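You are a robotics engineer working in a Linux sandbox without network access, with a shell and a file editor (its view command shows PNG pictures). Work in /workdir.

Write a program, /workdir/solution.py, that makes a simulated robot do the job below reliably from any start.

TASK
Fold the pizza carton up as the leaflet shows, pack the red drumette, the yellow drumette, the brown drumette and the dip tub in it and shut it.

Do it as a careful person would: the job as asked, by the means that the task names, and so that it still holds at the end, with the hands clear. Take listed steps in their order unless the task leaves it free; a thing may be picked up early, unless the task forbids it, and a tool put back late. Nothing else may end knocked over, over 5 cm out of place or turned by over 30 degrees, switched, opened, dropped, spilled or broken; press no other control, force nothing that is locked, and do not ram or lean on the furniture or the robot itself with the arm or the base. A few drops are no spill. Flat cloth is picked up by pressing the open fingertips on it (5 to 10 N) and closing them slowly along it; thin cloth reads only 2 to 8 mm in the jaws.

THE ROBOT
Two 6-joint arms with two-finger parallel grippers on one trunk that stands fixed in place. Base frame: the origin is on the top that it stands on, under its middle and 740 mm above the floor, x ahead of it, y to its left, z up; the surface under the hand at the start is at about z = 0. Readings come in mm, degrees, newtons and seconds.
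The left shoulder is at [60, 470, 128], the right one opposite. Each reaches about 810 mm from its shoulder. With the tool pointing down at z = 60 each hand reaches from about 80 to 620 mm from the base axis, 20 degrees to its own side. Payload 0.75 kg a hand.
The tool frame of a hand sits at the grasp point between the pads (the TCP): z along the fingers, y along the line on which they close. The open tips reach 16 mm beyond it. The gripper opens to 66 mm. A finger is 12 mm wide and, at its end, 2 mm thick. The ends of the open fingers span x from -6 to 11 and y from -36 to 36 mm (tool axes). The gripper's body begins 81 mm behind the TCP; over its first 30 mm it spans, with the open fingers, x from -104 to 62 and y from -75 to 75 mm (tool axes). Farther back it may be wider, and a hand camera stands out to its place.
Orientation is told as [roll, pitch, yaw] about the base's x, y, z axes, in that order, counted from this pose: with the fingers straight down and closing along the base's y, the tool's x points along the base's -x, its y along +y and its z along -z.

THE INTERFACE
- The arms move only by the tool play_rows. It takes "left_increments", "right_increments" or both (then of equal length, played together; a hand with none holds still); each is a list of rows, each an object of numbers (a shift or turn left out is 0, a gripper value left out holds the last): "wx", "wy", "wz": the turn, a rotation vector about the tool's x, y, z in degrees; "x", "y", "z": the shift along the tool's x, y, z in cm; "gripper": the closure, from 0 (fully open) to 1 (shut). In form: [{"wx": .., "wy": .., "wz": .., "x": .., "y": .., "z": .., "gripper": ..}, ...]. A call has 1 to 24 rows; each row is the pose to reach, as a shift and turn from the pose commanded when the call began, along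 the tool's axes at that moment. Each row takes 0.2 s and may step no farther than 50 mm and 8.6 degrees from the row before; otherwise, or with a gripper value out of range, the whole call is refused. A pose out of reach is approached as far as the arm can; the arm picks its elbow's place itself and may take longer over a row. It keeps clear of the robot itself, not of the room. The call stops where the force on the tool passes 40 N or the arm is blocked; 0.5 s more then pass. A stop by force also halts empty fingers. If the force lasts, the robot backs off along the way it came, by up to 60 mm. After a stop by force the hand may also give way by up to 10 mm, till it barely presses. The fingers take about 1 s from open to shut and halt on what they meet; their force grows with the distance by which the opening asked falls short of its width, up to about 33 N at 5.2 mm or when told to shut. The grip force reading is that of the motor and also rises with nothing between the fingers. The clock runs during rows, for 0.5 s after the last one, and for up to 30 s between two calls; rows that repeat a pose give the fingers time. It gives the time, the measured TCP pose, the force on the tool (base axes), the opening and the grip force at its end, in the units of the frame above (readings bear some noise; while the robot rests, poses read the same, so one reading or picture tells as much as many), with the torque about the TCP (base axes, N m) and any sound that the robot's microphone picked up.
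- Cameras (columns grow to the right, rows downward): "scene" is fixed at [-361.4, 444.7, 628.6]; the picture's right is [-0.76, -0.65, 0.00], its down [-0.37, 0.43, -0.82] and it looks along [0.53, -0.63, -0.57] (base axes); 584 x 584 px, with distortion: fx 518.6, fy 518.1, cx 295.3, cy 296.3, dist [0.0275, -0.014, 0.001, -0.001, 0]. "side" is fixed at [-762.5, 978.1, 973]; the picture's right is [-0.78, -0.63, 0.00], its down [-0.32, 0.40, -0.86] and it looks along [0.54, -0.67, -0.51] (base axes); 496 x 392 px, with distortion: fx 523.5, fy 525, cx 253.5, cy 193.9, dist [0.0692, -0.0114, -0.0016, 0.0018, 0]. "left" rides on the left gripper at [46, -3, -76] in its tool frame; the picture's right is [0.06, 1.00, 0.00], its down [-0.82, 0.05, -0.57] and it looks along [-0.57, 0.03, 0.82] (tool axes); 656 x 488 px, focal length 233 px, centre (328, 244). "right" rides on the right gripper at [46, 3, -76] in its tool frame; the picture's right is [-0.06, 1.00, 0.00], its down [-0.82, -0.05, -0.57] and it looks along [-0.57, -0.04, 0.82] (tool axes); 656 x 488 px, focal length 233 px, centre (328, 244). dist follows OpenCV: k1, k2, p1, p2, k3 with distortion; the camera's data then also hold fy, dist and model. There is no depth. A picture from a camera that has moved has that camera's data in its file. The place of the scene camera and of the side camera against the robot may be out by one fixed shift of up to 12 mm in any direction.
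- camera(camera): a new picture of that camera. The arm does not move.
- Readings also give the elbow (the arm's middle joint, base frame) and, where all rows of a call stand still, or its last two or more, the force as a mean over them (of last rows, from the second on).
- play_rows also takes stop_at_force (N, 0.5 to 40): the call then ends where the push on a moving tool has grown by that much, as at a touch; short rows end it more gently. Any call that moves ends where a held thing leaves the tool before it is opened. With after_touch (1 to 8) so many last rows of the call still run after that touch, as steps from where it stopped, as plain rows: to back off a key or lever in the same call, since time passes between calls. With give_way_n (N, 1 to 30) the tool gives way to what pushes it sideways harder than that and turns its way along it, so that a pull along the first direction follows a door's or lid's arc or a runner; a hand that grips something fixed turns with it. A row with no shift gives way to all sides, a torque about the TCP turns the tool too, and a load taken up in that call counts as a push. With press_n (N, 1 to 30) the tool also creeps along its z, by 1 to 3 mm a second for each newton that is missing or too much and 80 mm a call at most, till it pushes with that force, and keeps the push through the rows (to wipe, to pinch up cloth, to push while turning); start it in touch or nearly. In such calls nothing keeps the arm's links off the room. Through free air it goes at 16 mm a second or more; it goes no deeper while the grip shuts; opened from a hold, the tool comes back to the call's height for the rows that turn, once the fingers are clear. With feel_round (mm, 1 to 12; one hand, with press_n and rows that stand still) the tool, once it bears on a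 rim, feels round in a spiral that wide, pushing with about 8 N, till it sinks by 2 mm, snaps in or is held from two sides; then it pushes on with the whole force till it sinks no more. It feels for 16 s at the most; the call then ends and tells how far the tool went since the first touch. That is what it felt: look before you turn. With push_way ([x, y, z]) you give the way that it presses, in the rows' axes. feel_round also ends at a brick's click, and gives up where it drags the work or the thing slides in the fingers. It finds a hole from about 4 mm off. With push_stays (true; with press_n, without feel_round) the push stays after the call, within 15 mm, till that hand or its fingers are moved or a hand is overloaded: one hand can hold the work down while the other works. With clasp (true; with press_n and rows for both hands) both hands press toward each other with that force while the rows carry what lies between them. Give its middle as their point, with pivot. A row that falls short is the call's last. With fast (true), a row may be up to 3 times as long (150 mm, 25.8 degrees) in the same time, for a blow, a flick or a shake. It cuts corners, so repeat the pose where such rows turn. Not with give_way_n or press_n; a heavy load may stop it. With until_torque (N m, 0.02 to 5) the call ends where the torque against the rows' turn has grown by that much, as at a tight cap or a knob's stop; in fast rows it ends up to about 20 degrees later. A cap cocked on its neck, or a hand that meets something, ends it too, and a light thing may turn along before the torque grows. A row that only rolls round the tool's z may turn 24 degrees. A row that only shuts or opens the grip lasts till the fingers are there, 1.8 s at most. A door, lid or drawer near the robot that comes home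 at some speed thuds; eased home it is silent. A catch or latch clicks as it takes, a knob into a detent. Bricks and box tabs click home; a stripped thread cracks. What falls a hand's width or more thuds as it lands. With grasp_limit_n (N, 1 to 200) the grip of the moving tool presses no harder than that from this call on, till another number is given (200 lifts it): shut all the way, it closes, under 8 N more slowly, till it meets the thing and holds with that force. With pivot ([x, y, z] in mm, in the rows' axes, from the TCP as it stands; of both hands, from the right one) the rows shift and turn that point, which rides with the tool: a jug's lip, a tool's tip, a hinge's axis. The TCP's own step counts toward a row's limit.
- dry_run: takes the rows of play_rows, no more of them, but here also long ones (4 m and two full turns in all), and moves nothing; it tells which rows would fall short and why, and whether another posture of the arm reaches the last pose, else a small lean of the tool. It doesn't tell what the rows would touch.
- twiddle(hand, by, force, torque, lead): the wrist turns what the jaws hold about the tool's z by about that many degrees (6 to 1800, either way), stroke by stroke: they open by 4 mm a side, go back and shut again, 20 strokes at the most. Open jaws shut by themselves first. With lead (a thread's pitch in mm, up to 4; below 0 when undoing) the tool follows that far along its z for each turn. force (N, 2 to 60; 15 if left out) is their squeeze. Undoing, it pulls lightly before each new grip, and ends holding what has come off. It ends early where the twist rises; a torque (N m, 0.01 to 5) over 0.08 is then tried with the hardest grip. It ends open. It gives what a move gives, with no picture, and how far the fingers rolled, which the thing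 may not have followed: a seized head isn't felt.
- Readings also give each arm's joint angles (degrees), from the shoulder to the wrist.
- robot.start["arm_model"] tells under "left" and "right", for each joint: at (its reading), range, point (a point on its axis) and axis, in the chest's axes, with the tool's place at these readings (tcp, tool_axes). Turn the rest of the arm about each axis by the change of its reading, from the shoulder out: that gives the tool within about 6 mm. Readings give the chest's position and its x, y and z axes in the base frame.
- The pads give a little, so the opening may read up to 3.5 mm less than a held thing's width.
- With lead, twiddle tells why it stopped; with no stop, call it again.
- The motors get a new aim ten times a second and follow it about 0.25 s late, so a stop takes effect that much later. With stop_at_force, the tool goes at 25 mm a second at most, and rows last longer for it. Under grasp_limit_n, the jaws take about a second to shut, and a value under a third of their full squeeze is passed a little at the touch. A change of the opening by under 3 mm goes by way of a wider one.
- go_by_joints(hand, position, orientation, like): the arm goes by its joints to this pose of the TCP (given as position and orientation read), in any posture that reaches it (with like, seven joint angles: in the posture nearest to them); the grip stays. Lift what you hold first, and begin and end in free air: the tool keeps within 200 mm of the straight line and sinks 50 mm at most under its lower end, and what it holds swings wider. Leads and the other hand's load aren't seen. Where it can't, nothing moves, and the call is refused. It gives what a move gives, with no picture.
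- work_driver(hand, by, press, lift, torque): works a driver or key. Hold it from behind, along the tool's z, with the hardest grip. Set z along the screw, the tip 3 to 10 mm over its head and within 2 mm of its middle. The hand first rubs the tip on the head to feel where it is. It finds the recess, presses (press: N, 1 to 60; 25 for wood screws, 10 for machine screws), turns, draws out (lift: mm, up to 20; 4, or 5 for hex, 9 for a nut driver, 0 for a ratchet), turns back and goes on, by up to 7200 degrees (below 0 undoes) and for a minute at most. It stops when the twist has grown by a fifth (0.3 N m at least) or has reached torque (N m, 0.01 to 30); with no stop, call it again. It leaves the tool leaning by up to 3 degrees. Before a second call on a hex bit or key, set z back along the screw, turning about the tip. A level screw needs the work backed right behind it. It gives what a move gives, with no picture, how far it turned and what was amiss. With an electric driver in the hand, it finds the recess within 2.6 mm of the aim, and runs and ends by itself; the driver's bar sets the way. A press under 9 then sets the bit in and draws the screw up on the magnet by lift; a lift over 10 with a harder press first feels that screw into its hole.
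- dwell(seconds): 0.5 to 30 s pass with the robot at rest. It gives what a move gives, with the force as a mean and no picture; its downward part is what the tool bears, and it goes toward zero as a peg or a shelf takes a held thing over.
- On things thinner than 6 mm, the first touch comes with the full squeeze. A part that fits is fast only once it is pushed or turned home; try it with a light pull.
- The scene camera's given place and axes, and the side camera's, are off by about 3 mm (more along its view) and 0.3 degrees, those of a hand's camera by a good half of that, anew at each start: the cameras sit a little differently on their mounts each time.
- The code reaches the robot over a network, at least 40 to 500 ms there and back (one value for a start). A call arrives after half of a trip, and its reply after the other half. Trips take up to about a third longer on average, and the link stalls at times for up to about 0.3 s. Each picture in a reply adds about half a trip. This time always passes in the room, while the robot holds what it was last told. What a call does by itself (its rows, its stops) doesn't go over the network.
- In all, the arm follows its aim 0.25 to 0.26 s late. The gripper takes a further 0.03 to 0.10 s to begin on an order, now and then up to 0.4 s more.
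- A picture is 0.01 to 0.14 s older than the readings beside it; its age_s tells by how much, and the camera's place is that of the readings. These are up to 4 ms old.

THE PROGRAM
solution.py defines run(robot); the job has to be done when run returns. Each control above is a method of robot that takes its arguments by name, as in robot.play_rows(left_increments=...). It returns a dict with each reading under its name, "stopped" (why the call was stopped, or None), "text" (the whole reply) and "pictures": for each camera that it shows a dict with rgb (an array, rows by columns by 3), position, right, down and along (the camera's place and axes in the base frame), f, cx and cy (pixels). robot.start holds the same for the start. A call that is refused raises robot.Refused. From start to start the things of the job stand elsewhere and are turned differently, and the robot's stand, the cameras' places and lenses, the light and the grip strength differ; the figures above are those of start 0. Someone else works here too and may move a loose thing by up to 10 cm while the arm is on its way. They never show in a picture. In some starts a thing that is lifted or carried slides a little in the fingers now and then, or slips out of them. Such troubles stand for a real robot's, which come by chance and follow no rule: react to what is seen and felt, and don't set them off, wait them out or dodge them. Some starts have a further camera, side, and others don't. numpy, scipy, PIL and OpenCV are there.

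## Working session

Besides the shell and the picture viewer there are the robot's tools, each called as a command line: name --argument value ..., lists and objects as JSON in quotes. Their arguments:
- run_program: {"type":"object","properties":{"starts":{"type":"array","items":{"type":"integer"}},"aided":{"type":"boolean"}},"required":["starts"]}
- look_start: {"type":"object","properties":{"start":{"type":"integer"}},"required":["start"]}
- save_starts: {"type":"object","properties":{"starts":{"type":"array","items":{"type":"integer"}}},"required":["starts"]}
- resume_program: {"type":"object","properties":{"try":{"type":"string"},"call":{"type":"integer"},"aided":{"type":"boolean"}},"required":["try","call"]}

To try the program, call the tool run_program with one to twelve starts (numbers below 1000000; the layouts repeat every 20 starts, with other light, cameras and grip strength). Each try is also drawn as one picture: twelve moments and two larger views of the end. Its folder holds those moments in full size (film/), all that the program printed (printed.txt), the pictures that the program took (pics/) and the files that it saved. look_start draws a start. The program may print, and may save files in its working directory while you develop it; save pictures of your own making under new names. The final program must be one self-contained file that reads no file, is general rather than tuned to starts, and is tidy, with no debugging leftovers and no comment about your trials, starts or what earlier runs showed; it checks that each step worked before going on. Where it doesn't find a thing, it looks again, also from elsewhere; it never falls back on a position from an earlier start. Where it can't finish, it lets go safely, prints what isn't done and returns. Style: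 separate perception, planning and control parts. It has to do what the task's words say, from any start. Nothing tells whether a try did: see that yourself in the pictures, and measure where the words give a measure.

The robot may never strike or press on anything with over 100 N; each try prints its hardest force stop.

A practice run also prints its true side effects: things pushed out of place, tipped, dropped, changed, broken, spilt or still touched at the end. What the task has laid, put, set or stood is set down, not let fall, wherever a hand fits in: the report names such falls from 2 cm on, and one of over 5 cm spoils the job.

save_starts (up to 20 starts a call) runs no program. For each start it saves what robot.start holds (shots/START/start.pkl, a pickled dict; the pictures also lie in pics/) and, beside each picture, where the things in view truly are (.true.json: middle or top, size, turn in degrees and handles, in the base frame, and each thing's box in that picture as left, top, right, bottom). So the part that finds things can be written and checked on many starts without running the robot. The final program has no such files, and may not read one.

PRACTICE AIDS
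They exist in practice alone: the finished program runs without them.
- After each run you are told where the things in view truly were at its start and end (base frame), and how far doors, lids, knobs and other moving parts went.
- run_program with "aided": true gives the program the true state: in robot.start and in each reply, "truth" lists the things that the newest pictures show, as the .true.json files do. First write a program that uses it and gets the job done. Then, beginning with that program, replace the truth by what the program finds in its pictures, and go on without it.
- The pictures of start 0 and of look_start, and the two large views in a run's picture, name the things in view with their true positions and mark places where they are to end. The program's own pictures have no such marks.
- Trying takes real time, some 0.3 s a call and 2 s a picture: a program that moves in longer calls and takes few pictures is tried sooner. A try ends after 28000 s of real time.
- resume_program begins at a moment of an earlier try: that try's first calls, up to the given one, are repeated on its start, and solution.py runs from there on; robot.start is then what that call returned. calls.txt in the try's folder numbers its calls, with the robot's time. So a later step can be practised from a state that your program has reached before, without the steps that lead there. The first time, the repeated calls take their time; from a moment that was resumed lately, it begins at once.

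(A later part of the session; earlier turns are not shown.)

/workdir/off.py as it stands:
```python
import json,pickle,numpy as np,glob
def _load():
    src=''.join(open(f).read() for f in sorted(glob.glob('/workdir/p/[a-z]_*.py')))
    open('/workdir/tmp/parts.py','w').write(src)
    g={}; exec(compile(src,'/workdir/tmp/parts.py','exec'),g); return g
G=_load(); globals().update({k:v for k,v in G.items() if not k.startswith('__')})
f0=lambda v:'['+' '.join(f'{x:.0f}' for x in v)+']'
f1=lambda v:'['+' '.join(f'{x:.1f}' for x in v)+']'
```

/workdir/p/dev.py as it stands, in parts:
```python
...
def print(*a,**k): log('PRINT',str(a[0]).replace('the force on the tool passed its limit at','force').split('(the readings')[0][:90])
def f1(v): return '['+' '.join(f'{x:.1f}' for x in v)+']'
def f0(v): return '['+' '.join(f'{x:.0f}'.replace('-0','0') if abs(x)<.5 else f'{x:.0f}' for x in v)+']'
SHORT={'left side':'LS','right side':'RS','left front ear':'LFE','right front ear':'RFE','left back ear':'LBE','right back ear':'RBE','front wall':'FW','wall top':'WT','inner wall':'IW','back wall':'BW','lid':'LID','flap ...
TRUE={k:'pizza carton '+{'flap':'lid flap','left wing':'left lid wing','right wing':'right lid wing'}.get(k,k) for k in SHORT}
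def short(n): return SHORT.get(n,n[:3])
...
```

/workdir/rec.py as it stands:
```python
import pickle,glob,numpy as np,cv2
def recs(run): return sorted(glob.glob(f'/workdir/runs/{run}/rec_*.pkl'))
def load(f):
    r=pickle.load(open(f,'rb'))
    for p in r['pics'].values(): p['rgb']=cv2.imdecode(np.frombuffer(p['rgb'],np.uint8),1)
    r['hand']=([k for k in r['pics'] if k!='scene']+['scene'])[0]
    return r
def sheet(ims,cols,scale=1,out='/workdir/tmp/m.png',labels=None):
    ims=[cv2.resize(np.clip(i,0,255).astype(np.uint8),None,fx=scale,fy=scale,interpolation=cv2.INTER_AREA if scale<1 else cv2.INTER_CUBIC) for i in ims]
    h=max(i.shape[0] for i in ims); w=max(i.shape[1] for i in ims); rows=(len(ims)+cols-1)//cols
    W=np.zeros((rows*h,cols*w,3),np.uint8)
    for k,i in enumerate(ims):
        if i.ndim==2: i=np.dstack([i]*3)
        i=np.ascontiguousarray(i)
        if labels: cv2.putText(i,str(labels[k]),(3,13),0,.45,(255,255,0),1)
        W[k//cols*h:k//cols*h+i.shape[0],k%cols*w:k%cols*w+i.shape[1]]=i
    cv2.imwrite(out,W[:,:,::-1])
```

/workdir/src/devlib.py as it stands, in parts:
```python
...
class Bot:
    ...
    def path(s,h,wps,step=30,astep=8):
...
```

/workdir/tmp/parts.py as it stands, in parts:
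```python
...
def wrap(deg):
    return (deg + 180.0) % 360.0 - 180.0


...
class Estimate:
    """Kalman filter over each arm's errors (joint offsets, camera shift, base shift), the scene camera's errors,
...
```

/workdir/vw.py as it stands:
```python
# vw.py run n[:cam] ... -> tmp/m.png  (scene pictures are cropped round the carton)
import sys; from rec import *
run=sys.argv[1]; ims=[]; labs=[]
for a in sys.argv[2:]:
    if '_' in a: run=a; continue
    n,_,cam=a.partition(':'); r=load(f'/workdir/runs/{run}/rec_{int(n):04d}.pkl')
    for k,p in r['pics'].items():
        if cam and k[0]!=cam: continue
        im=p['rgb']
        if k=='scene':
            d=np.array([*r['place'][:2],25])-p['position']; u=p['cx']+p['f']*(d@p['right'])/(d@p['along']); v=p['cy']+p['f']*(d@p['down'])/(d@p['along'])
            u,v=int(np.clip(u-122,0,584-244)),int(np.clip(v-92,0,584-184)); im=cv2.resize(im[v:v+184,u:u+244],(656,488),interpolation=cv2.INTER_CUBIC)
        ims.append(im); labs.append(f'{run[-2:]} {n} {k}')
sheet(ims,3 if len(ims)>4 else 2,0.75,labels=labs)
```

```bash
cd /workdir; for s in 61 64 78 79; do echo "== $s"; cat runs/093_start$s/log.txt | sed -E 's/[0-9]+ (dip|red|yel|bro|dis)(\[[^]]*\])?; //g'; echo; done
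```

```text
== 61
lea[3 4 0] dip red yel bro dis; r[1,20]; 34 LS10; 47 LS28; 60 LS38; 70 LS69; >[180 -175 180]; r[-1,20]; 104 RS9; 117 RS27; 130 RS37; 139 RS69; >[180 -115 160]; l[90,0]LS; 158 RFE69; l[-45,20]RS; 172 LFE66; l[-1,42,58]LS; 182 LS87; 191 FW43(49) WT28(19) LS69; >[180 -130 195]; 195 FW42(49) WT29(19); 200 WT28(19); l[-1,-1]RS; 202 WT28(19); 207 WT25(19) RS90 RFE70(87); ! 214 click, click; 221 FW90 WT89 IW89 RFE90 LS90 LFE90; lNone; r[-90,0]FW; 244 RBE84; 259 LBE85; >[195 -115 185]; r[1,0]; 284 LW9; r[1,25] 0.56; 286 RBE80(86); 297 LW26; 310 LW38; 322 LW69; >[195 -70 185]; r[1,0]; 343 LW95; r[-1,-25] 0.69; 363 RW9; 375 RW26; 390 RW39; r[-1,0]; 401 RW69; 414 RW92; r[1,0]; 443 FL24; 458 FL37; 467 FL46; r[1,-50]res 0.48; 484 BW28; l[0]; r[40,180,18,90]; 546 BW90 LID58 FL49(62); 557 LID92 FL72(86)? LBE81(90); done ['LID'] 559 992s cpu 75; 
== 64
lea[9 -5 -1] dip[4 4 0] red[7 2 1] yel[6 4 -4] bro[3 5 4] dis[9 47 9]; r[-1,20]; 51 RS21; 63 RS37; 72 RS71; r[1,20] 0.50; 99 LS13; >[180 -190 155]; r[1,20]; 121 LS28; 133 LS53; 143 LS69; >[180 -160 155]; l[90,0]LS; 159 LS78?; 164 RFE69 LS68?; r[-90,0]RS; 177 LFE76; l[-1,42,58]LS; 185 LS89; 194 FW48 WT22 LS65; >[240 -70 150]; 203 WT24(18); l[1,1]LS; 210 LS85 LFE73(87); ! 218 click, click; 224 FW91 WT89 IW89 RS89 RFE90 LFE90; lNone; r[90,0]FW; 247 RBE87; r[-90,0]RS; 261 LBE84; r[-1,0]; 280 RW9; 292 RW26; 304 RW37; 306 LS92; 313 RW68; 326 RW94; r[1,0]; 340 LW16; 354 LW25; 368 LW39; 383 LW68; 397 LW92; >[255 -70 175]; r[1,0]; 420 FL13; 434 FL27; 452 FL43; >[255 -70 175]; r[1,50]res; 478 BW29; l[0]; r[-40,0,25,50]; 545 FW98(89) BW100 LID60 FL54 RFE82(90) RBE77 q0.9; 554 FW89 LID89 FL88? RFE90 RBE77(90); done ['LID'] 557 1188s cpu 96; 
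== 78
5 err[-12 5 -1]; 7 err[-12 2 -1]; 9 err[-12 1 -1]; 13 err[-11 1 -2]; 15 err[-10 1 -1]; 17 err[-9 1 -1]; lea[-10 -1 -1] dip[-7 -1 0] red[-4 -3 -2] yel bro dis; >[15 -190 174]; 22 err[-10 1 -1]; 31 err[-9 1 -1]; r[1,20]; 33 err[-10 2 -1]; 44 LS13 err[-9 2 0]; 46 err[-9 2 0]; 57 LS27 err[-9 2 0]; 59 err[-9 2 0]; 70 LS39 err[-9 1 -1]; 72 err[-9 2 -1]; 80 LS68 err[-9 2 -1]; >[45 50 100]; 82 err[-10 3 -1]; l[-1,-50] 0.69; 101 RS10; >[60 35 90]; l[-1,-50]; 122 RS26; 136 RS38; 145 RS67; l[0,0]LS; 158 RFE72; r[-45,0]RS; 171 LFE68; >[105 20 95]; l[1,42,58]LS; 187 LS88; 196 FW47 WT20? LS65 err[-9 2 0]; >[120 -10 90]; l[-1,1]LS; 214 LS89 LFE79(86); 228 FW88 WT78? IW102? RS89 RFE94 LFE96(90); lNone; 236 IW82?; ! 237 click, click; 244 WT90 IW91; >[210 -10 90]; l[-90,20]LS; 265 RBE88; r[-90,0]RS; 292 LBE85; >[330 -25 95]; r[1,25]; 317 LW9; 329 LW23; 341 LW40; >[330 5 100]; r[1,25]; 359 LW66; 373 LW95; >[360 20 85]; l[-1,0]; 399 RW10; 412 RW23; 424 RW36; 433 RW66; 447 RW95; >[285 20 60]; l[1,0]; 468 FL10; 480 FL25; 492 FL37; >[255 20 55] 0.50; l[1,-50]res 0.50; 518 BW27; >[210 -10 30]; l[0]; >[180 5 25]; l[-40,0,18,90]; 596 BW88 LID61 FL45; 607 LID91 FL68(87)? LBE83(89) err[-10 3 0]; done ['LID'] 609 1339s cpu 111; 
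== 79
5 err[-8 4 0]; lea[1 8 -1] dip[-2 6 0] red[-3 5 4] yel[-1 8 -9] bro[-3 5 4] dis[-3 5 0]; r[1,20]; 81 LS13; 93 LS28; 105 LS39; 114 LS68; >[105 125 130]; l[1,-20]; 137 RS10; 150 RS27; 163 RS39; 172 RS70; l[-90,0]LS; 185 RFE77; >[120 65 110]; r[90,0]RS; 206 LFE67; l[1,42,58]LS; 214 LS90; 223 FW47 WT22 LS67; >[240 125 40]; l[-1,1]LS; 241 LS89 LFE77(88); 255 FW89 WT78? IW102? RS89 RFE90? LFE93; lNone; ! 269 click, click; 274 WT91 IW91; l[-90,0]LS; 288 RBE86; r[-90,0]RS; 303 LBE86; >[285 125 5]; l[-1,0]; 333 RW10?; 348 RW27; 361 RW39; 370 RW69; 385 RW98; >[285 125 0]; l[-1,0]; 416 FL8; 429 FL24; 443 FL37; 452 FL45; l[1,0]; 488 LW25; 501 LW38; 503 RBE92(86); 512 FL41(48) LW69; 514 FL41(48); 527 FL41(48) LW98; >[285 95 0]; l[-1,-50]res; 550 BW26; >[465 95 0]; lleftside; l[0] 0.44; 598 surprise[4 -30 23]; >[375 125 5]; l[0]; PRINT yellow drumette: stopped in row 6 (left hand): the held thing left the tool; the commanded; 627 FL49; PRINT brown drumette: stopped in row 6 (left hand): the held thing left the tool; the commanded ; >[330 95 0] 0.56; l[-40,90,25,50] 0.31; 690 BW91 LID60 FL65; 699 LID95 FL71(86)?; done ['LID'] 702 1720s cpu 201; 
```

```bash
cd /workdir; cat p/e_plan.py
```

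```text
# ======================================================================================
# Planning: where the carton has to stand for each step, and which hand does what
# ======================================================================================

LEAST_EASE = 0.3
LATTICE = np.stack(np.meshgrid(np.arange(15.0, 481, 15), np.arange(-400.0, 331, 15), np.arange(0.0, 360, 5), indexing="ij"), -1)
PLACES = LATTICE.reshape(-1, 3)
HOPELESS = 3000.0


class Option(NamedTuple):
    """A way for one hand to do a step: its telling tool poses as a function of the carton's poses."""
    hand: str
    tools: Callable
    how: object = None
    cost: float = 0.0
    gripper: np.ndarray = None  # the balls' middles in the carton's frame, if they are fixed in it


def fixed_to_carton(hand, tools, how=None, cost=0.0):
    tools = np.array(tools)
    return Option(hand, lambda cartons: cartons[..., None, :, :] @ tools, how, cost, apply(tools, GRIPPER_BALLS[:, :3]))


def leaning_home(hand, tips, yaw, lean, how=None, cost=0.0):
    """Fingertips at points of the carton, the tool turned and leaning with respect to the way to its shoulder."""
    def tools(cartons):
        points = apply(cartons, tips)
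        way = SHOULDER[hand] - points.mean(-2)
        heading = atan2(way[..., 1], way[..., 0])
        rot = pointing(heading + 180 + yaw, lean, heading)[..., None, :, :]
        return pose(points - rot @ FINGERTIP, rot)
    return Option(hand, tools, how, cost + lean)


class Need:
    """What a step needs: room for the carton's points, one of the options and, if there are helpers, one that fits
    with it. If they are in step, the two hands take their poses together, one by one."""

    def __init__(self, points, options, helpers=None, fits=lambda option, helper: True, in_step=False):
        def crowding(option, helper):
            if option.hand == helper.hand or not fits(option, helper):
                return np.inf
            if option.gripper is None or helper.gripper is None:
                return 0.0
            radii = GRIPPER_BALLS[:, 3]
            return self.price(ball_gap((option.gripper, radii), (helper.gripper, radii), in_step) / AT_EASE["apart"])

        self.points, self.options, self.helpers, self.in_step = points, options, helpers, in_step
        self.crowding = np.array([[crowding(option, helper) for helper in helpers] if helpers else [0.0] for option in options])

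    @staticmethod
    def price(ease):
        return np.where(ease >= LEAST_EASE, 250 * (1 - np.minimum(ease, 1)), np.inf)


class Stage(NamedTuple):
    """A part of the job: what it needs, as a function of the panels' angles, and the angles that it leaves."""
    name: str
    need: Callable
    leaves: dict


class Plan(NamedTuple):
    way: np.ndarray  # the carton's places, from where it is to where the step is done
    option: Option
    helper: Option
    ease: float


def place_number(place):
    return int(norm(np.c_[PLACES[:, :2] - place[:2], 3 * wrap(PLACES[:, 2] - place[2])], axis=1).argmin())


def shape_after(stages):
    return {**dict.fromkeys(PANELS, 0.0), **{panel: angle for stage in stages for panel, angle in stage.leaves.items()}}


def handles(angles):
    """The walls by which the carton can be gripped. Without one it can be slid, but not turned."""
    return [name for name in SIDES if angles[name] > 55]


def option_balls(carton, hand, tools):
    return arm_balls(hand, tools(carton), joints_for(hand, tools(carton)))


class Planner:
    """Looks ahead over all stages, in a lattice of places. Things that can be put aside don't count there: the tub,
    and the dish as long as the carton is being folded, if that is asked for."""

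    def __init__(self, room, groups, without_dish=False):
        self.room, self.groups, self.without_dish = room, groups, without_dish
        number = np.arange(len(PLACES)).reshape(LATTICE.shape[:3])
        self.links = np.hstack([[number[:-1].ravel(), number[1:].ravel()], [number[:, :-1].ravel(), number[:, 1:].ravel()],
                                [number.ravel(), np.roll(number, 1, 2).ravel()]])
        self.forget()

    def forget(self):
        self._outlooks, self._prices = {}, {}

    def _absent(self, done):
        return (TUB, "dish") if self.without_dish and not shape_after(done)["back wall"] else (TUB,)

    def _prices_at(self, need, places, but):
        """(numbers of the places that might do, ease and price of each option and each helper there)."""
        def rate(options):
            cartons = flat_pose(places[usable])
            ease = np.array([self.room.ease(option.hand, option.tools(cartons), but) for option in options])
            return ease, np.array([[option.cost] for option in options]) + need.price(ease)

        usable = np.arange(len(places))
        ease, price = rate(need.options)
        usable = np.nonzero(np.isfinite(price).any(0))[0]
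        alone = np.ones((1, len(usable))), np.zeros((1, len(usable)))
        return usable, ease[:, usable], price[:, usable], *(rate(need.helpers) if need.helpers else alone)

    def best(self, need, places, costs, but=()):
        """(cost, place's number, option, helper, ease) of the cheapest way to meet a need at one of these places."""
        found = (np.inf,)
        if not need.options or need.helpers == []:
            return found
        usable, ease, price, helper_ease, helper_price = self._prices_at(need, places, but)
        room = self.room.carton_gap(places[usable], need.points, but) / AT_EASE["gap"]
        prices = price[:, None] + helper_price + need.price(room) + costs[usable]
        hopes = prices + need.crowding[..., None]
        for n in np.argsort(hopes.min((0, 1))):
            balls = functools.cache(functools.partial(option_balls, flat_pose(places[usable[n]])))
            for i, j in sorted(map(tuple, np.argwhere(hopes[..., n] < found[0])), key=lambda pair: hopes[(*pair, n)])[:40]:
                if hopes[i, j, n] < found[0]:
                    option, helper = need.options[i], need.helpers[j] if need.helpers else None
                    apart = ball_gap(balls(*option[:2]), balls(*helper[:2]), need.in_step) / AT_EASE["apart"] if helper else 1
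                    if prices[i, j, n] + need.price(apart) < found[0]:
                        found = (prices[i, j, n] + need.price(apart), usable[n], option, helper,
                                 min(ease[i, n], helper_ease[j, n], room[n], apart))
        return found

    def _spread(self, costs, gaps, turning, least=6):
        """For each place, the least sum of a place's cost and the way from there; and the place before it on that way."""
        toll = np.where(gaps >= least, 4.5 * (1 + np.clip(20.0 - gaps, 0, 30) / 5), np.inf)[self.links].max(0)
        toll[-len(PLACES):] += 0 if turning else np.inf
        free, sources = np.isfinite(toll), np.nonzero(np.isfinite(costs))[0]
        ends = np.hstack([self.links[:, free], [np.full(len(sources), len(PLACES)), sources]])
        graph = sparse.coo_matrix((np.r_[toll[free], costs[sources] + 1], tuple(ends)), (len(PLACES) + 1,) * 2)
        sums, before = csgraph.dijkstra(graph, directed=False, indices=len(PLACES), return_predecessors=True)
        return sums[:-1].astype(np.float32), before[:-1]

    def _stage_costs(self, stage, done):
        """For each place, the cost of doing a stage there, and all the rest. The arms are tried at a sample of places."""
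        need, absent = stage.need(shape_after(done)), self._absent(done)
        room = need.price(self.room.lattice_gaps(LATTICE, need.points, absent) / AT_EASE["gap"])
        prices = self._prices.setdefault(stage.name, np.full(len(PLACES), np.nan, np.float32))
        some = np.nonzero(np.isfinite(room) & np.isnan(prices) & (PLACES @ [1, 2, 3] // 15 % 3 == 0))[0]
        prices[some] = np.inf
        for batch in np.array_split(some, len(some) // 1000 + 1) if need.options and need.helpers != [] else []:
            usable, _, price, _, helper_price = self._prices_at(need, PLACES[batch], absent)
            prices[batch[usable]] = (price[:, None] + helper_price + need.crowding[..., None]).min((0, 1))
        return np.fmin(room + prices, HOPELESS) + self.outlook([*done, stage])

    def pending(self, done):
        """The stages that may come next."""
        names = {stage.name for stage in done}
        return next(filter(None, ([stage for stage in group if stage.name not in names] for group in self.groups)), [])

    def _choices(self, done):
        key = frozenset(stage.name for stage in done)
        if key not in self._outlooks:
            shape = shape_after(done)
            gaps = self.room.lattice_gaps(LATTICE, carton_points(shape), self._absent(done))
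            self._outlooks[key] = [(stage, *self._spread(self._stage_costs(stage, done), gaps, handles(shape))) for stage in self.pending(done)]
        return self._outlooks[key]

    def outlook(self, done):
        """For each place, the cost of the rest of the job from there."""
        return np.min([costs for _, costs, _ in self._choices(done)] or [np.zeros(len(PLACES))], 0)

    def next_stage(self, done, place):
        """The stage that is best done next, and the lattice's way to where it is done."""
        way = [place_number(place)]
        stage, _, before = min(self._choices(done), key=lambda choice: choice[1][way[0]])
        while before[way[-1]] < len(PLACES):
            way.append(before[way[-1]])
        return stage, PLACES[way]

    def cost(self, done, place):
        return self.outlook(done)[place_number(place)]

    def swept(self, done, place, count=99):
        """Points (x, y) over which the carton is expected to pass in the next stages."""
        done, points = list(done), [apply(flat_pose(place), carton_points(shape_after(done)))]
        while self.pending(done) and len(points) <= count:
            stage, way = self.next_stage(done, place)
            points.append(apply(flat_pose(way[::-1][::2]), carton_points(shape_after(done))).reshape(-1, 3))
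            done, place = [*done, stage], way[-1]
        return np.vstack(points)[:, :2]

    def plan(self, need, place, angles, outlook, but=()):
        """Where and how a step is best done, in view of what comes after it; None if nowhere."""
        here, turning = place_number(place), handles(angles)
        places = PLACES if turning else PLACES * [1, 1, 0] + place * Z
        near = norm(np.c_[PLACES[:, :2] - PLACES[here, :2], 3 * wrap(PLACES[:, 2] - PLACES[here, 2])], axis=1) < 16
        gaps = self.room.lattice_gaps(LATTICE, carton_points(angles), but)
        ways, before = self._spread(np.where(np.arange(len(PLACES)) == here, 0, np.inf), gaps, turning, min(6, gaps[here] - 2))
        costs = ways + outlook + 110
        found = self.best(need, place[None], outlook[near].min(keepdims=True), but)
        found = found[0], None, *found[2:]
        order = np.nonzero((costs < found[0]) & (self.room.lattice_gaps(LATTICE, need.points, but) >= LEAST_EASE * AT_EASE["gap"]))[0]
        order = order[np.argsort(costs[order])]
        for batch in np.array_split(order, len(order) // 500 + 1):
            if not len(batch) or found[0] < costs[batch[0]] + 60:
                break
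            better = self.best(need, places[batch], costs[batch], but)
            if better[0] < found[0]:
                found = better[0], batch[better[1]], *better[2:]
        if found[0] == np.inf:
            return None
        numbers = [] if found[1] is None else [found[1]]
        while numbers and before[numbers[0]] not in (here, len(PLACES)):
            numbers.insert(0, before[numbers[0]])
        way = np.vstack([place, places[numbers]])
        way[:, 2] = np.unwrap(way[:, 2], period=360)
        return Plan(way, *found[2:])

    def leg(self, way, points, holds):
        """The longest straight move along a way that one of the holds can make: (places, hold)."""
        least = min(8.0, self.room.carton_gap(way, points).min() - 3)
        for end in way[:0:-1]:
            places = np.linspace(way[0], end, int(norm((end - way[0]) * [1, 1, 3]) / 12) + 2)
            if self.room.carton_gap(places, points).min() >= least:
                apt = [hold for hold in holds if hold.how != "rest" or abs(end[2] - way[0, 2]) < 3]
                eases = [self.room.ease(hold.hand, hold.tools(flat_pose(places)).reshape(1, -1, 4, 4))[0] for hold in apt]
                prices = Need.price(np.array(eases)) + [hold.cost for hold in apt]
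                if prices.min(initial=np.inf) < np.inf:
                    return places, apt[prices.argmin()]
        raise Trouble("no hand can move the carton")
```

```bash
cd /workdir; python3 vw.py 093_start66 629 640 093_start75 631:l 642:l && echo ok; ls runs/093_start75/rec_06[2-5]*; ls runs/093_start66/rec_06[2-5]*
```

```text
ok
runs/093_start75/rec_0620.pkl
runs/093_start75/rec_0622.pkl
runs/093_start75/rec_0631.pkl
runs/093_start75/rec_0642.pkl
runs/093_start75/rec_0646.pkl
runs/093_start75/rec_0650.pkl
runs/093_start75/rec_0652.pkl
runs/093_start66/rec_0620.pkl
runs/093_start66/rec_0629.pkl
runs/093_start66/rec_0640.pkl
runs/093_start66/rec_0644.pkl
runs/093_start66/rec_0647.pkl
runs/093_start66/rec_0654.pkl
runs/093_start66/rec_0657.pkl
```

View /workdir/tmp/m.png

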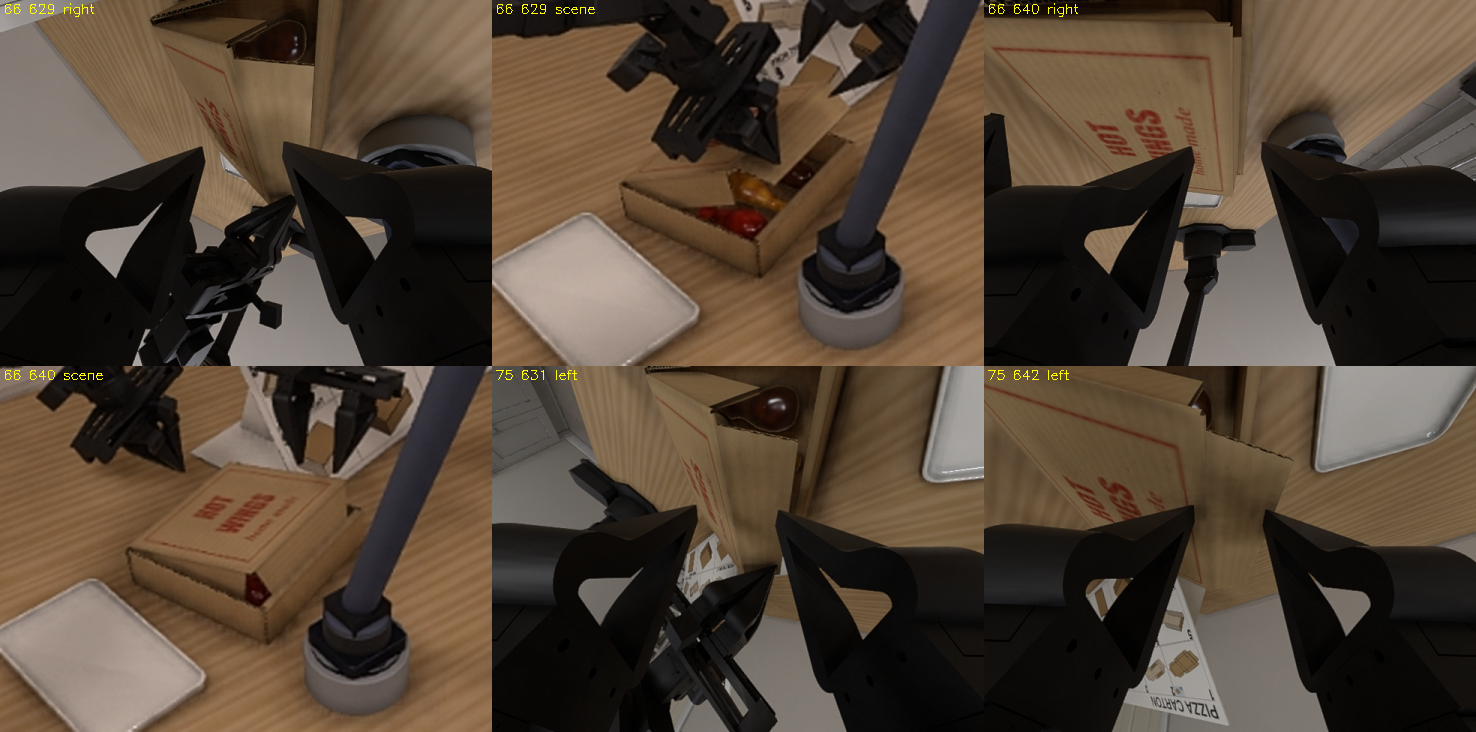

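```bash
cd /workdir; sed -n 628,642p runs/093_start75/calls.txt | cut -c1-220; ls runs/093_start75/pics | tail -5; ls runs/093_start75/pics | wc -l; python3 vw.py 093_start63 285 301 093_start71 $(ls runs/093_start71/rec_04[3-9]* | head -3 | tail -1 | sed -E 's/.*rec_0*([0-9]+).pkl/\1/')
```

```text
628 1119.6 s play_rows
629 1123.2 s play_rows
630 1123.2 s camera
631 1123.4 s camera
632 1128.1 s play_rows
633 1133.5 s play_rows
634 1134.5 s play_rows
635 1139.5 s play_rows
636 1140.7 s play_rows
637 1142.1 s go_by_joints
638 1143.7 s play_rows
639 1145.1 s play_rows
640 1146.8 s play_rows
641 1146.8 s camera
642 1147.0 s camera
742_scene.png
750_left.json
750_left.png
751_scene.json
751_scene.png
402
```

View /workdir/tmp/m.png

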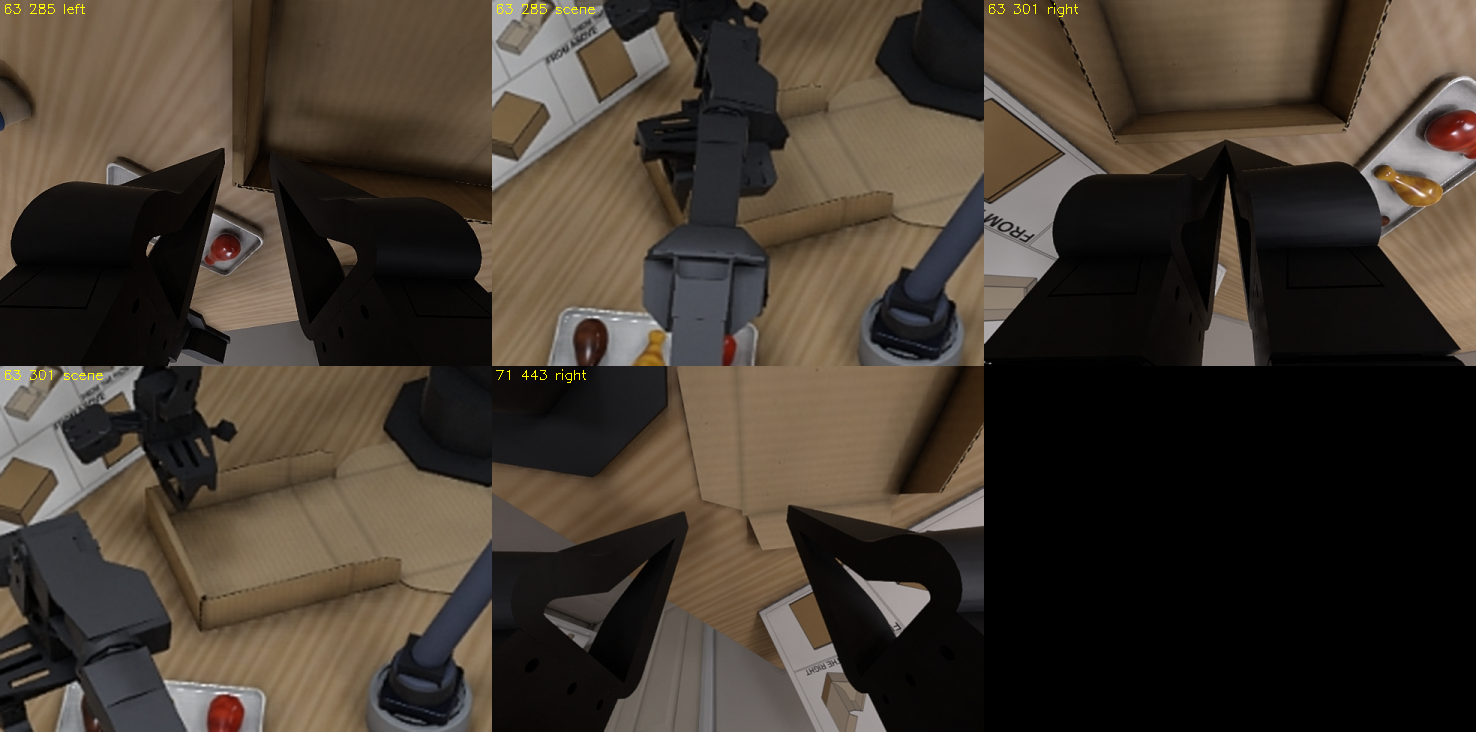

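```bash
cd /workdir; cat p/c_state.py p/c_u_carton.py
```

```text
# ======================================================================================
# Perception: what is known of the arms' errors and of the carton's place
# ======================================================================================


def read_tool(reply, hand):
    rot = Rotation.from_euler("xyz", reply[f"{hand}_orientation"], degrees=True).as_matrix()
    return pose(reply[f"{hand}_position"], rot @ TOOL_DOWN)


def read_joints(reply, hand):
    q = joints_for(hand, read_tool(reply, hand))
    return q if np.isfinite(q).all() else np.delete(reply[f"{hand}_joint angles"], 2)


def read_camera(picture):
    axes = np.c_[picture["right"], picture["down"], picture["along"]]
    return pose(picture["position"], Rotation.from_matrix(axes).as_matrix())


class Estimate:
    """Kalman filter over each arm's errors (joint offsets, camera shift, base shift), the scene camera's errors,
    the carton's place and its panels' angles."""

    ARM_SPREAD = [0.5, 0.4, 0.4, 2.5, 0.7, 3.0, 1.2, 1.2, 1.5, 2.0, 2.0, 1.0]
    SCENE_SPREAD = [7.0, 7.0, 7.0, 0.35, 0.35, 0.35]
    CREASES = list(PANELS)[1:]
    SCENE, PLACE, ANGLES = slice(24, 30), slice(30, 33), slice(33, None)

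    def __init__(self, start):
        self.mount = {hand: inv(read_tool(start, hand)) @ read_camera(start["pictures"][hand]) for hand in HANDS}
        spread = np.array(self.ARM_SPREAD * 2 + self.SCENE_SPREAD + [0.0] * 3 + [0.3] * len(self.CREASES))
        self.x, self.cov = np.zeros(len(spread)), np.diag(spread ** 2)

    @property
    def place(self):
        return self.x[self.PLACE].copy()

    @property
    def carton(self):
        return flat_pose(self.place)

    def angles(self, x=None):
        return dict(zip(self.CREASES, (self.x if x is None else x)[self.ANGLES]))

    def slot(self, panel):
        return self.ANGLES.start + self.CREASES.index(panel)

    def errors(self, hand, x=None):
        first = 12 * HANDS.index(hand)
        return np.split((self.x if x is None else x)[first:first + 12], [6, 9])

    def tool(self, hand, q, x=None):
        """True pose of the tool at these joint readings."""
        offsets, _, base = self.errors(hand, x)
        return shifted(tool_pose(hand, q + offsets), base)

    def joints(self, hand, tool):
        """Joint readings at which the tool truly has this pose."""
        offsets, _, base = self.errors(hand)
        return joints_for(hand, shifted(tool, -base)) - offsets

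    def camera(self, name, given, x=None):
        """True pose of a camera whose pose reads as given."""
        if name in HANDS:
            q = joints_for(name, given @ inv(self.mount[name]))
            return self.tool(name, q, x) @ shifted(self.mount[name], self.errors(name, x)[1])
        shift, turned = np.split((self.x if x is None else x)[self.SCENE] * (name == "scene"), 2)
        return shifted(given, shift) @ pose(rot=from_rotvec(turned))

    def doubt(self, part, spread):
        """Makes a part of the state less certain."""
        slots = np.atleast_1d(np.arange(len(self.x))[part])
        self.cov[slots, slots] += np.square(spread)

    def reset(self, panel, angle, spread):
        slot = self.slot(panel)
        self.cov[slot] = self.cov[:, slot] = 0
        self.x[slot], self.cov[slot, slot] = angle, spread ** 2

    def spread(self, panel):
        return math.sqrt(max(self.cov[self.slot(panel), self.slot(panel)], 0))

    def update(self, slopes, miss, noise):
        spread = slopes @ self.cov @ slopes.T + noise
        gain = self.cov @ slopes.T @ inv(spread)
        self.x = self.x + gain @ miss
        self.cov = self.cov - gain @ spread @ gain.T

    def touch(self, hand, q, tip, level):
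        """Takes in that a fingertip rests at this height. Tells by how much it was thought to be higher."""
        def height(x):
            return apply(self.tool(hand, q, x), tip)[2]
        slopes = np.array([[(height(self.x + 0.01 * way) - height(self.x)) / 0.01 for way in np.eye(len(self.x))]])
        miss = height(self.x) - level
        self.doubt(12 * HANDS.index(hand) + 11, 1.0)
        self.update(slopes, np.array([-miss]), np.array([[0.04]]))
        return miss



# ======================================================================================
# Perception: the carton, from its edges and creases
# ======================================================================================

RIM, CREASE, SLOT = range(3)
PIXEL_STEP = 0.5
WALL_TOP = list(PANELS).index("wall top")  # seen from inside, its two creases look like one

# How a kind of line looks: the weights of these cues in the log of its odds.
#                      none  thin  tint  dashed shaded lighter wide  redder sharp
#                            dip   step         inside inside  dip          step
LOOKS = np.array([[-2.7, 1.0, 2.6, 0.4, 0.5, 1.5, 0.5, 2.6, 1.3],  # slot
                  [-2.6, 3.8, 1.2, -4.1, -0.1, 1.7, 2.2, -3.2, 0.6],  # flat crease
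                  [-1.4, 1.5, 0.6, -0.5, 1.9, -1.0, 1.2, -1.5, 1.5],  # inner corner
                  [-1.7, 0.9, 2.5, 1.8, -1.0, 0.5, 0.6, -1.1, 0.5],  # cut face, raised
                  [-1.6, -0.1, 2.5, -0.6, -0.6, 3.6, 1.8, -0.6, 0.8],  # cut face on the table
                  [-1.6, 0.3, 3.1, -0.5, -0.8, 0.6, 0.7, -0.7, 0.9],  # outline, raised
                  [-2.9, 1.0, 2.1, -0.3, 2.9, -4.4, 1.5, 0.2, 0.6],  # foot of a wall
                  [-1.9, -0.9, 4.9, -0.4, -0.7, 2.6, 1.3, -1.4, 0.8]])  # outline on the table
MAP_CORNER, MAP_SIZE = np.array([-150, -200]), np.array([300, 550])


def _panel_map():
    """For each mm of the flat blank, the number of the panel there, or -1."""
    numbers = np.full(MAP_SIZE[::-1], -1, np.int16)
    for number, panel in enumerate(PANELS.values()):
        cv2.fillPoly(numbers, [np.rint(16 * (panel["outline"] - MAP_CORNER)).astype(np.int32)], number, shift=4)
    return numbers


PANEL_MAP = _panel_map()


def panel_at(points):
    x, y = np.moveaxis(np.clip(np.rint(points - MAP_CORNER), 0, MAP_SIZE - 1).astype(int), -1, 0)
    return PANEL_MAP[y, x]


def _marks():
    """Short pieces of the blank's lines: their panel, the one next to it, kind, middle, half length and inward way."""
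    marks = []

    def add(number, a, b, kind=None):
        count, inward = max(1, round(norm(b - a) / 24)), (b - a)[::-1] * [-1, 1] / norm(b - a)
        for middle in np.linspace(a, b, 2 * count + 1)[1::2] if norm(b - a) > 12 else []:
            inward = inward if panel_at(middle + 2 * inward) == number else -inward
            beyond = number if kind else panel_at(middle - 1.4 * inward)
            if beyond <= number:
                marks.append((number, beyond if beyond >= 0 else number, kind or (CREASE if 0 <= beyond < number else RIM),
                              [*middle, 0], [*(b - a) / (2 * count), 0], [*inward, 0]))

    for number, panel in enumerate(PANELS.values()):
        for a, b in zip(panel["outline"], np.roll(panel["outline"], 1, 0)):
            add(number, a, b)
    for sign in (1, -1):
        add(0, np.array([34 * sign, -79.3]), np.array([67 * sign, -79.3]), SLOT)
    return [np.array(column) for column in zip(*marks)]


MARK_PANEL, MARK_PARENT, MARK_KIND, MARK_MIDDLE, MARK_HALF, MARK_INWARD = _marks()


def panels_in_view(view, x):
    """The panels' poses in the camera's frame, for a row of states."""
    return np.array([inv(view.camera(state)) @ flat_pose(state[Estimate.PLACE]) @ np.array(list(panel_frames(view.estimate.angles(state)).values()))
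                     for state in x])


def carry(frames, points):
    return (frames[..., :3, :3] @ points[..., None])[..., 0] + frames[..., :3, 3]


class Lines:
    """The marks that a camera sees of the carton in any of a row of states, as dark bands or as outlines."""

    def __init__(self, view, states, wanted=True):
        frames = panels_in_view(view, states)
        eye = inv(frames)[..., :3, 3]
        facing = (eye - [0, 0, CARD / 2])[..., 2]
        inside, parent_inside = facing[:, MARK_PANEL] > 0, facing[:, MARK_PARENT] > 0
        bent = np.clip(np.c_[np.zeros(len(states)), states[:, Estimate.ANGLES]][:, MARK_PANEL], 0, 110)
        cut_face = (MARK_KIND == RIM) & (((eye[:, MARK_PANEL] - MARK_MIDDLE) * MARK_INWARD).sum(-1) < 0)
        groove = (MARK_KIND == SLOT) | (MARK_KIND == CREASE) & inside & parent_inside

        # A line lies along a face's border; a band reaches across the cut face, or to both sides of a groove.
        spot = MARK_MIDDLE + CARD * Z * np.where(cut_face, 0.5, inside)[..., None]
        spot = spot + MARK_INWARD * (groove * CARD / 2 * np.tan(np.radians(bent / 2)))[..., None]
        across = np.where(cut_face[..., None], CARD / 2 * Z, 1.8 * MARK_INWARD * groove[..., None])
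        own = frames[:, MARK_PANEL]
        middle = carry(own, spot)
        centre, a, b, edge, within = (view.pixels(carry(own, spot + way)) for way in (0, -MARK_HALF, MARK_HALF, across, 10 * MARK_INWARD))
        length = norm(b - a, axis=-1) + 1e-6
        normal = (b - a)[..., ::-1] * [-1, 1] / length[..., None]
        depth = ((within - centre) * normal).sum(-1)
        seen = wanted & view.shows(a) & view.shows(b) & (length > 6) & (cut_face | (np.abs(depth) > 1.2))
        seen &= (MARK_KIND == RIM) | groove & inside & (MARK_PANEL != WALL_TOP) | ~inside & (bent > 25)

        state, mark = np.nonzero(seen)
        eyes, ends = eye[state], carry(inv(frames)[state], middle[seen][:, None])
        share = (CARD / 2 - ends[..., 2]) / (eyes[..., 2] - ends[..., 2])
        hidden = (panel_at((ends + share[..., None] * (eyes - ends))[..., :2]) == np.arange(len(PANELS))) & (share > 0) & (share < 1)
        hidden[np.arange(len(mark)), MARK_PANEL[mark]] = False
        seen[state, mark] = ~hidden.any(-1)

        self.view, (self.state, self.mark) = view, np.nonzero(seen)
        self.spot, self.centre, self.half = spot[seen], centre[seen], (b - a)[seen] / 2
        self.normal = (normal * np.where(depth < 0, -1, 1)[..., None])[seen]
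        self.width = np.abs(((edge - centre) * normal).sum(-1))[seen]
        raised = carry((inv(frames[:, :1]) @ frames)[:, MARK_PANEL], spot)[..., 2] > 5
        kinds = [MARK_KIND == SLOT, groove & (bent < 8), groove, cut_face & raised, cut_face, raised, MARK_KIND == CREASE]
        self.looks = LOOKS[np.select(kinds, range(len(kinds)), len(kinds))[seen]]
        self.weight = np.minimum(length[seen] / 16, 1)
        self.scale = view.picture["f"] / middle[seen][:, 2]

    def slopes(self, states):
        """How far each line lies across from where it is now, in each of these states."""
        moved = self.view.pixels(carry(panels_in_view(self.view, states)[:, MARK_PANEL[self.mark]], self.spot))
        return ((moved - self.centre) * self.normal).sum(-1).T

    def evidence(self, offsets):
        """For each line, shifted by each offset: the log of the odds that it is there; 0 where it would be hidden."""
        across = np.arange(offsets[0] - 15, offsets[-1] + 15, PIXEL_STEP)
        strips = sample(self.view.layers, self.centre[:, None, None] + self.half[:, None, None] * np.linspace(-0.9, 0.9, 11)[:, None, None]
                        + self.normal[:, None, None] * across[:, None])
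        dashes = np.minimum(np.abs(np.diff(strips[..., 0], axis=1)), 0.25).mean(1)
        sums, rows = np.cumsum(np.dstack([strips.mean(1), dashes]), 1), np.arange(len(strips))[:, None]

        def mean(near, far):
            first, last = (np.rint((offsets + bound - across[0]) / PIXEL_STEP).astype(int) for bound in (near, far))
            return (sums[rows, last] - sums[rows, first - 1]) / (last - first + 1)[..., None]

        # Five strips side by side, the line's own in the middle, from the outside to the inside.
        w = np.clip(self.width, 0.5, 7)[:, None]
        light, tint, brown, free, dashes = np.moveaxis(np.array([
            mean(-w - 7, -w - 3), mean(-w - 2.5, -w - 1), mean(-w, w), mean(w + 1, w + 2.5), mean(w + 3, w + 7)]), -1, 0)
        cues = np.tanh([((light[1] + light[3]) / 2 - light[2]) / 0.04, np.abs(tint[1] - tint[3]) / 0.03,
                        (dashes[2] - dashes[::4].max(0)) / 0.04, (light[4] - light[3]) / 0.15, (light[3] - light[2]) / 0.25,
                        (light[::4].min(0) - light[2]) / 0.05, (tint[2] - tint[::4].max(0)) / 0.02,
                        (np.abs(light[1] - light[3]) - np.abs(light[::4] - light[1:4:2]).max(0)) / 0.08])
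        odds = self.looks[:, :1] + np.einsum("lc,clo->lo", self.looks[:, 1:], cues)
        return np.clip(0.7 * odds, -0.8, 2.0) * self.weight[:, None] * (free[1:4].min(0) > 0.85) * (brown[3] > 0.6)


def best_match(slopes, offsets, evidence, noise, start, rng, count=240):
    """Finds the state (in units of its spread) at which the lines fall on most evidence. Many guesses go through
    the lines one by one, each as a Kalman filter that draws one of the line's peaks, or none."""
    rows = np.arange(len(slopes))[:, None]
    peaks = np.where(evidence >= ndimage.maximum_filter1d(evidence, 5, axis=1), evidence, -9)
    best = np.argsort(-peaks, 1)[:, :5]
    spots = offsets[best] + slopes @ start[:, None]
    masses = np.maximum(np.exp(peaks[rows, best]) - 1, 0) * noise[:, None]
    floor = np.exp(np.minimum(ndimage.minimum_filter1d(evidence, 17, axis=1), 0))

    def at(table, lines, z):
        return table[lines, np.clip(np.rint(((z - start) @ slopes[lines].T - offsets[0]) / PIXEL_STEP).astype(int), 0, len(offsets) - 1)]

    z, cov, logs = np.zeros((count, slopes.shape[1])), np.tile(np.eye(slopes.shape[1]), (count, 1, 1)), np.zeros(count)
    for line in np.argsort(-masses.max(1) / noise * rng.uniform(0.2, 1, len(noise))):
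        pull = cov @ slopes[line]
        spread = pull @ slopes[line] + noise[line] ** 2
        miss = spots[line] - (z @ slopes[line])[:, None]
        odds = np.c_[masses[line] * np.exp(-miss ** 2 / (2 * spread[:, None])) / np.sqrt(spread[:, None]), at(floor, line, z)].cumsum(1)
        drawn = (odds < odds[:, -1:] * rng.random((count, 1))).sum(1)
        gain = pull * ((drawn < 5) / spread)[:, None]
        z += gain * miss[np.arange(count), drawn % 5][:, None]
        cov -= gain[:, :, None] * pull[:, None, :]
        logs += 0.4 * np.log(odds[:, -1])
        shares = np.exp(logs - logs.max())
        if shares.sum() ** 2 < 0.3 * count * (shares ** 2).sum():
            kept = np.searchsorted(shares.cumsum() / shares.sum(), (np.arange(count) + 0.5) / count)
            z, cov, logs = z[kept], cov[kept], np.zeros(count)
    scores = at(ndimage.maximum_filter1d(evidence, 3, axis=1), rows[:, 0], z).sum(1) - 0.5 * (z ** 2).sum(1)
    return z[scores.argmax()], cov[scores.argmax()], scores.max()


def align(views, prior, cov, rng, wanted=True, reaches=(44, 6)):
    """Fits the state to the pictures: (state, its covariance, score)."""
    values, ways = np.linalg.eigh(cov)
    root = ways * np.sqrt(np.maximum(values, 0))
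    z, found = np.zeros(len(prior)), (prior, cov, 0.0)
    for reach in reaches:
        x, offsets = prior + root @ z, np.arange(-reach, reach + 0.1, PIXEL_STEP)
        seen = [lines for lines in (Lines(view, x[None], wanted) for view in views) if len(lines.mark)]
        if not seen:
            break
        slopes = np.vstack([lines.slopes(x + 0.01 * root.T) for lines in seen]) / 0.01
        evidence = np.vstack([lines.evidence(offsets) for lines in seen])
        noise = np.concatenate([0.6 + 0.35 * lines.scale + 0.25 * lines.width for lines in seen])
        useful = evidence.any(1)
        _, sizes, basis = np.linalg.svd(slopes[useful] / noise[useful, None], full_matrices=False)
        basis = basis[sizes > 0.3]
        if not len(basis):
            break
        part, part_cov, score = best_match(slopes[useful] @ basis.T, offsets, evidence[useful], noise[useful], basis @ z, rng)
        z = part @ basis
        found = prior + root @ z, cov - root @ basis.T @ (np.eye(len(basis)) - part_cov) @ basis @ root.T, score
    return found


def support(views, x):
    """For each panel, the evidence of its own lines at this state, and their number."""
    sums = np.zeros((2, len(PANELS)))
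    for lines in (Lines(view, x[None]) for view in views):
        if len(lines.mark):
            evidence = lines.evidence(np.arange(-1, 1.1, PIXEL_STEP)).max(1)
            sums += [np.bincount(MARK_PANEL[lines.mark], values, len(PANELS)) for values in (evidence, lines.weight * (evidence != 0))]
    return sums


def match_quality(views, x, credit=0):
    """The mean evidence of the carton's lines; with few lines it is low, unless they get some credit."""
    evidence, count = support(views, x).sum(1)
    return (evidence + credit) / (count + 8)


def is_convincing(views, x):
    """The carton's parallel lines also match when it is taken to lie a panel's width aside, but not in every picture."""
    return match_quality(views, x) > 1.0 and all(match_quality([view], x, 12) > 1.14 for view in views)


def fit_carton(views, estimate, moved, before, rng):
    """Aligns the carton: (quality, state, covariance). Where a panel's lines aren't borne out, other angles are
    tried for it, also with the other moved panels as they were before."""
    def in_doubt(panel):
        evidence, count = support(views, best)[:, list(PANELS).index(panel)]
        return evidence < 1.1 * max(count, 3) if panel in moved else count > 3 and evidence < 0.2 * count

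    def worth(fit):
        return fit[2] - np.minimum(np.abs(fit[0] - estimate.x)[estimate.ANGLES] / 5, 6).sum()

    x, cov, score = align(views, estimate.x, estimate.cov, rng)
    best, slots = x, [estimate.slot(panel) for panel in moved]
    for panel in filter(in_doubt, estimate.CREASES) if match_quality(views, x) > 0.1 else []:
        slot = estimate.slot(panel)
        near, bases = 2 * cov, np.array([best, best])
        near[[*slots, slot], [*slots, slot]] += 16
        bases[1, slots] = before[slots]
        guesses = np.repeat(bases[:1 + (np.delete(np.abs(bases[1] - best), slot).max() > 15)], 12, 0)
        guesses[:, slot] = np.resize([best[slot], *range(3, 140, 13)], len(guesses))
        best = max((align(views, guess, near, rng, reaches=(20,)) for guess in guesses), key=worth)[0]
    changed = estimate.ANGLES.start + np.nonzero(np.abs(best - x)[estimate.ANGLES] > 5)[0]
    if len(changed):
        prior, spread = estimate.x.copy(), estimate.cov.copy()
        prior[changed] = best[changed]
        spread[changed, changed] += 16
        x, cov, _ = max((x, cov, score), align(views, prior, spread, rng), key=worth)
    return match_quality(views, x), x, cov
```

```bash
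cd /workdir; cat > tmp/a1.py <<'E'
import sys; sys.path.insert(0,'/workdir')
from rp import *
import glob,pickle
run=sys.argv[1]; lo,hi=int(sys.argv[2]),int(sys.argv[3])
for f in sorted(glob.glob(f'/workdir/runs/{run}/rec_*.pkl')):
    r=pickle.load(open(f,'rb'))
    if lo<=r['n']<=hi:
        x=r['x']; d=x[Estimate.PLACE]-r['place']; d[2]=wrap(d[2])
        print(r['n'],''.join(k[0] for k in r['pics']),f0(d),'L',f1(x[0:6]),f0(x[6:12]),'R',f1(x[12:18]),f0(x[18:24]),f0(x[24:30]))
E
python3 tmp/a1.py 093_start72 0 70;python3 tmp/a1.py 093_start72 250 262
```

```text
7 rs [-11 2 -1] L [0.0 -0.0 -0.0 0.0 -0.0 0.0] [-0 -0 -0 -0 0 -0] R [0.0 -0.0 -0.2 1.8 -0.7 -1.1] [0 0 0 0 -0 -0] [-2 3 -0 -0 -0 0]
11 rs [-10 -0 -1] L [0.0 0.0 -0.0 -0.0 0.0 -0.0] [-0 0 0 0 0 0] R [0.0 -0.1 -0.2 2.2 -0.8 -1.8] [0 0 0 0 -0 -0] [-2 3 -1 0 -0 0]
15 rs [-5 9 0] L [0.0 -0.0 0.0 0.0 -0.0 -0.0] [0 -0 -0 -0 -0 -0] R [0.1 -0.4 -0.4 -0.2 -2.1 -2.3] [-0 0 1 0 0 -0] [-2 -3 -1 0 0 0]
18 l [-10 -1 1] L [-0.0 -0.2 0.5 2.3 2.2 -1.0] [1 0 -2 0 3 0] R [-0.2 -0.1 -0.7 -0.6 -2.1 -3.0] [-0 1 -0 0 -3 -0] [-4 -3 -1 0 0 -0]
20 l [-11 -0 1] L [-0.2 -0.3 0.5 2.3 2.4 -1.2] [1 -0 -2 0 3 1] R [-0.2 -0.1 -0.7 -0.6 -2.1 -2.9] [-0 1 -0 0 -2 -0] [-4 -3 -1 0 0 -0]
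22 l [-10 1 0] L [-0.4 -0.3 0.5 2.8 2.6 -2.0] [1 -0 -2 0 3 1] R [-0.2 -0.1 -0.7 -0.6 -2.1 -2.9] [-0 1 -0 0 -2 -0] [-4 -3 -1 0 0 0]
26 r [-10 1 0] L [-0.4 -0.3 0.5 2.8 2.6 -2.0] [1 -0 -2 0 3 1] R [-0.2 -0.1 -0.7 -0.6 -2.1 -2.9] [-0 1 -0 0 -2 -0] [-4 -3 -1 0 0 0]
28 r [-10 1 0] L [-0.4 -0.3 0.5 2.8 2.6 -2.0] [1 -0 -2 0 3 1] R [-0.2 -0.1 -0.7 -0.6 -2.1 -2.9] [-0 1 -0 0 -2 -0] [-4 -3 -1 0 0 0]
30 r [-10 1 0] L [-0.4 -0.3 0.5 2.8 2.6 -2.0] [1 -0 -2 0 3 1] R [-0.2 -0.1 -0.7 -0.6 -2.1 -2.9] [-0 1 -0 0 -2 -0] [-4 -3 -1 0 0 0]
39 rs [-20 -23 -0] L [-0.3 -0.3 0.5 2.8 2.6 -2.0] [1 -0 -2 0 3 1] R [-0.2 -0.2 -0.7 -0.6 -2.1 -2.9] [-0 1 -0 0 -2 -0] [-4 -3 0 0 0 0]
52 rs [-4 4 2] L [-0.7 -0.3 0.5 2.8 2.6 -2.0] [1 -0 -2 1 3 1] R [-0.0 -0.0 -0.4 0.1 -2.4 -2.5] [-1 1 1 -1 -2 -1] [-3 -3 1 0 0 -0]
63 rs [-4 1 1] L [-0.7 -0.3 0.6 2.8 2.5 -2.0] [1 -0 -2 1 3 1] R [-0.0 -0.3 -0.4 0.3 -2.3 -2.4] [-1 1 2 -1 -3 -1] [-3 -2 1 0 0 -0]
66 rs [14 1 1] L [-0.8 -0.3 0.6 2.8 2.5 -2.0] [1 -0 -2 1 3 1] R [-0.0 -0.3 -0.3 0.6 -2.3 -2.6] [-0 2 2 -1 -3 -1] [-3 -2 1 0 0 -0]
252 ls [4 0 1] L [-1.6 -0.2 0.3 3.2 2.7 -2.7] [2 -1 -2 3 3 1] R [0.8 -0.5 -0.2 2.4 -2.8 -2.8] [-1 0 3 -5 -4 -2] [-5 -3 2 0 -0 -0]
255 r [3 1 1] L [-1.6 -0.2 0.3 3.2 2.7 -2.7] [2 -0 -2 3 3 1] R [0.8 -0.6 -0.2 2.4 -2.8 -2.7] [-1 0 3 -5 -4 -2] [-4 -3 2 0 -0 -0]
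260 rs [2 3 1] L [-1.6 -0.2 0.3 3.2 2.7 -2.7] [2 -0 -2 3 3 1] R [0.9 -0.5 -0.1 2.5 -2.8 -2.8] [-2 0 3 -5 -4 -2] [-4 -3 2 0 -0 -0]
```

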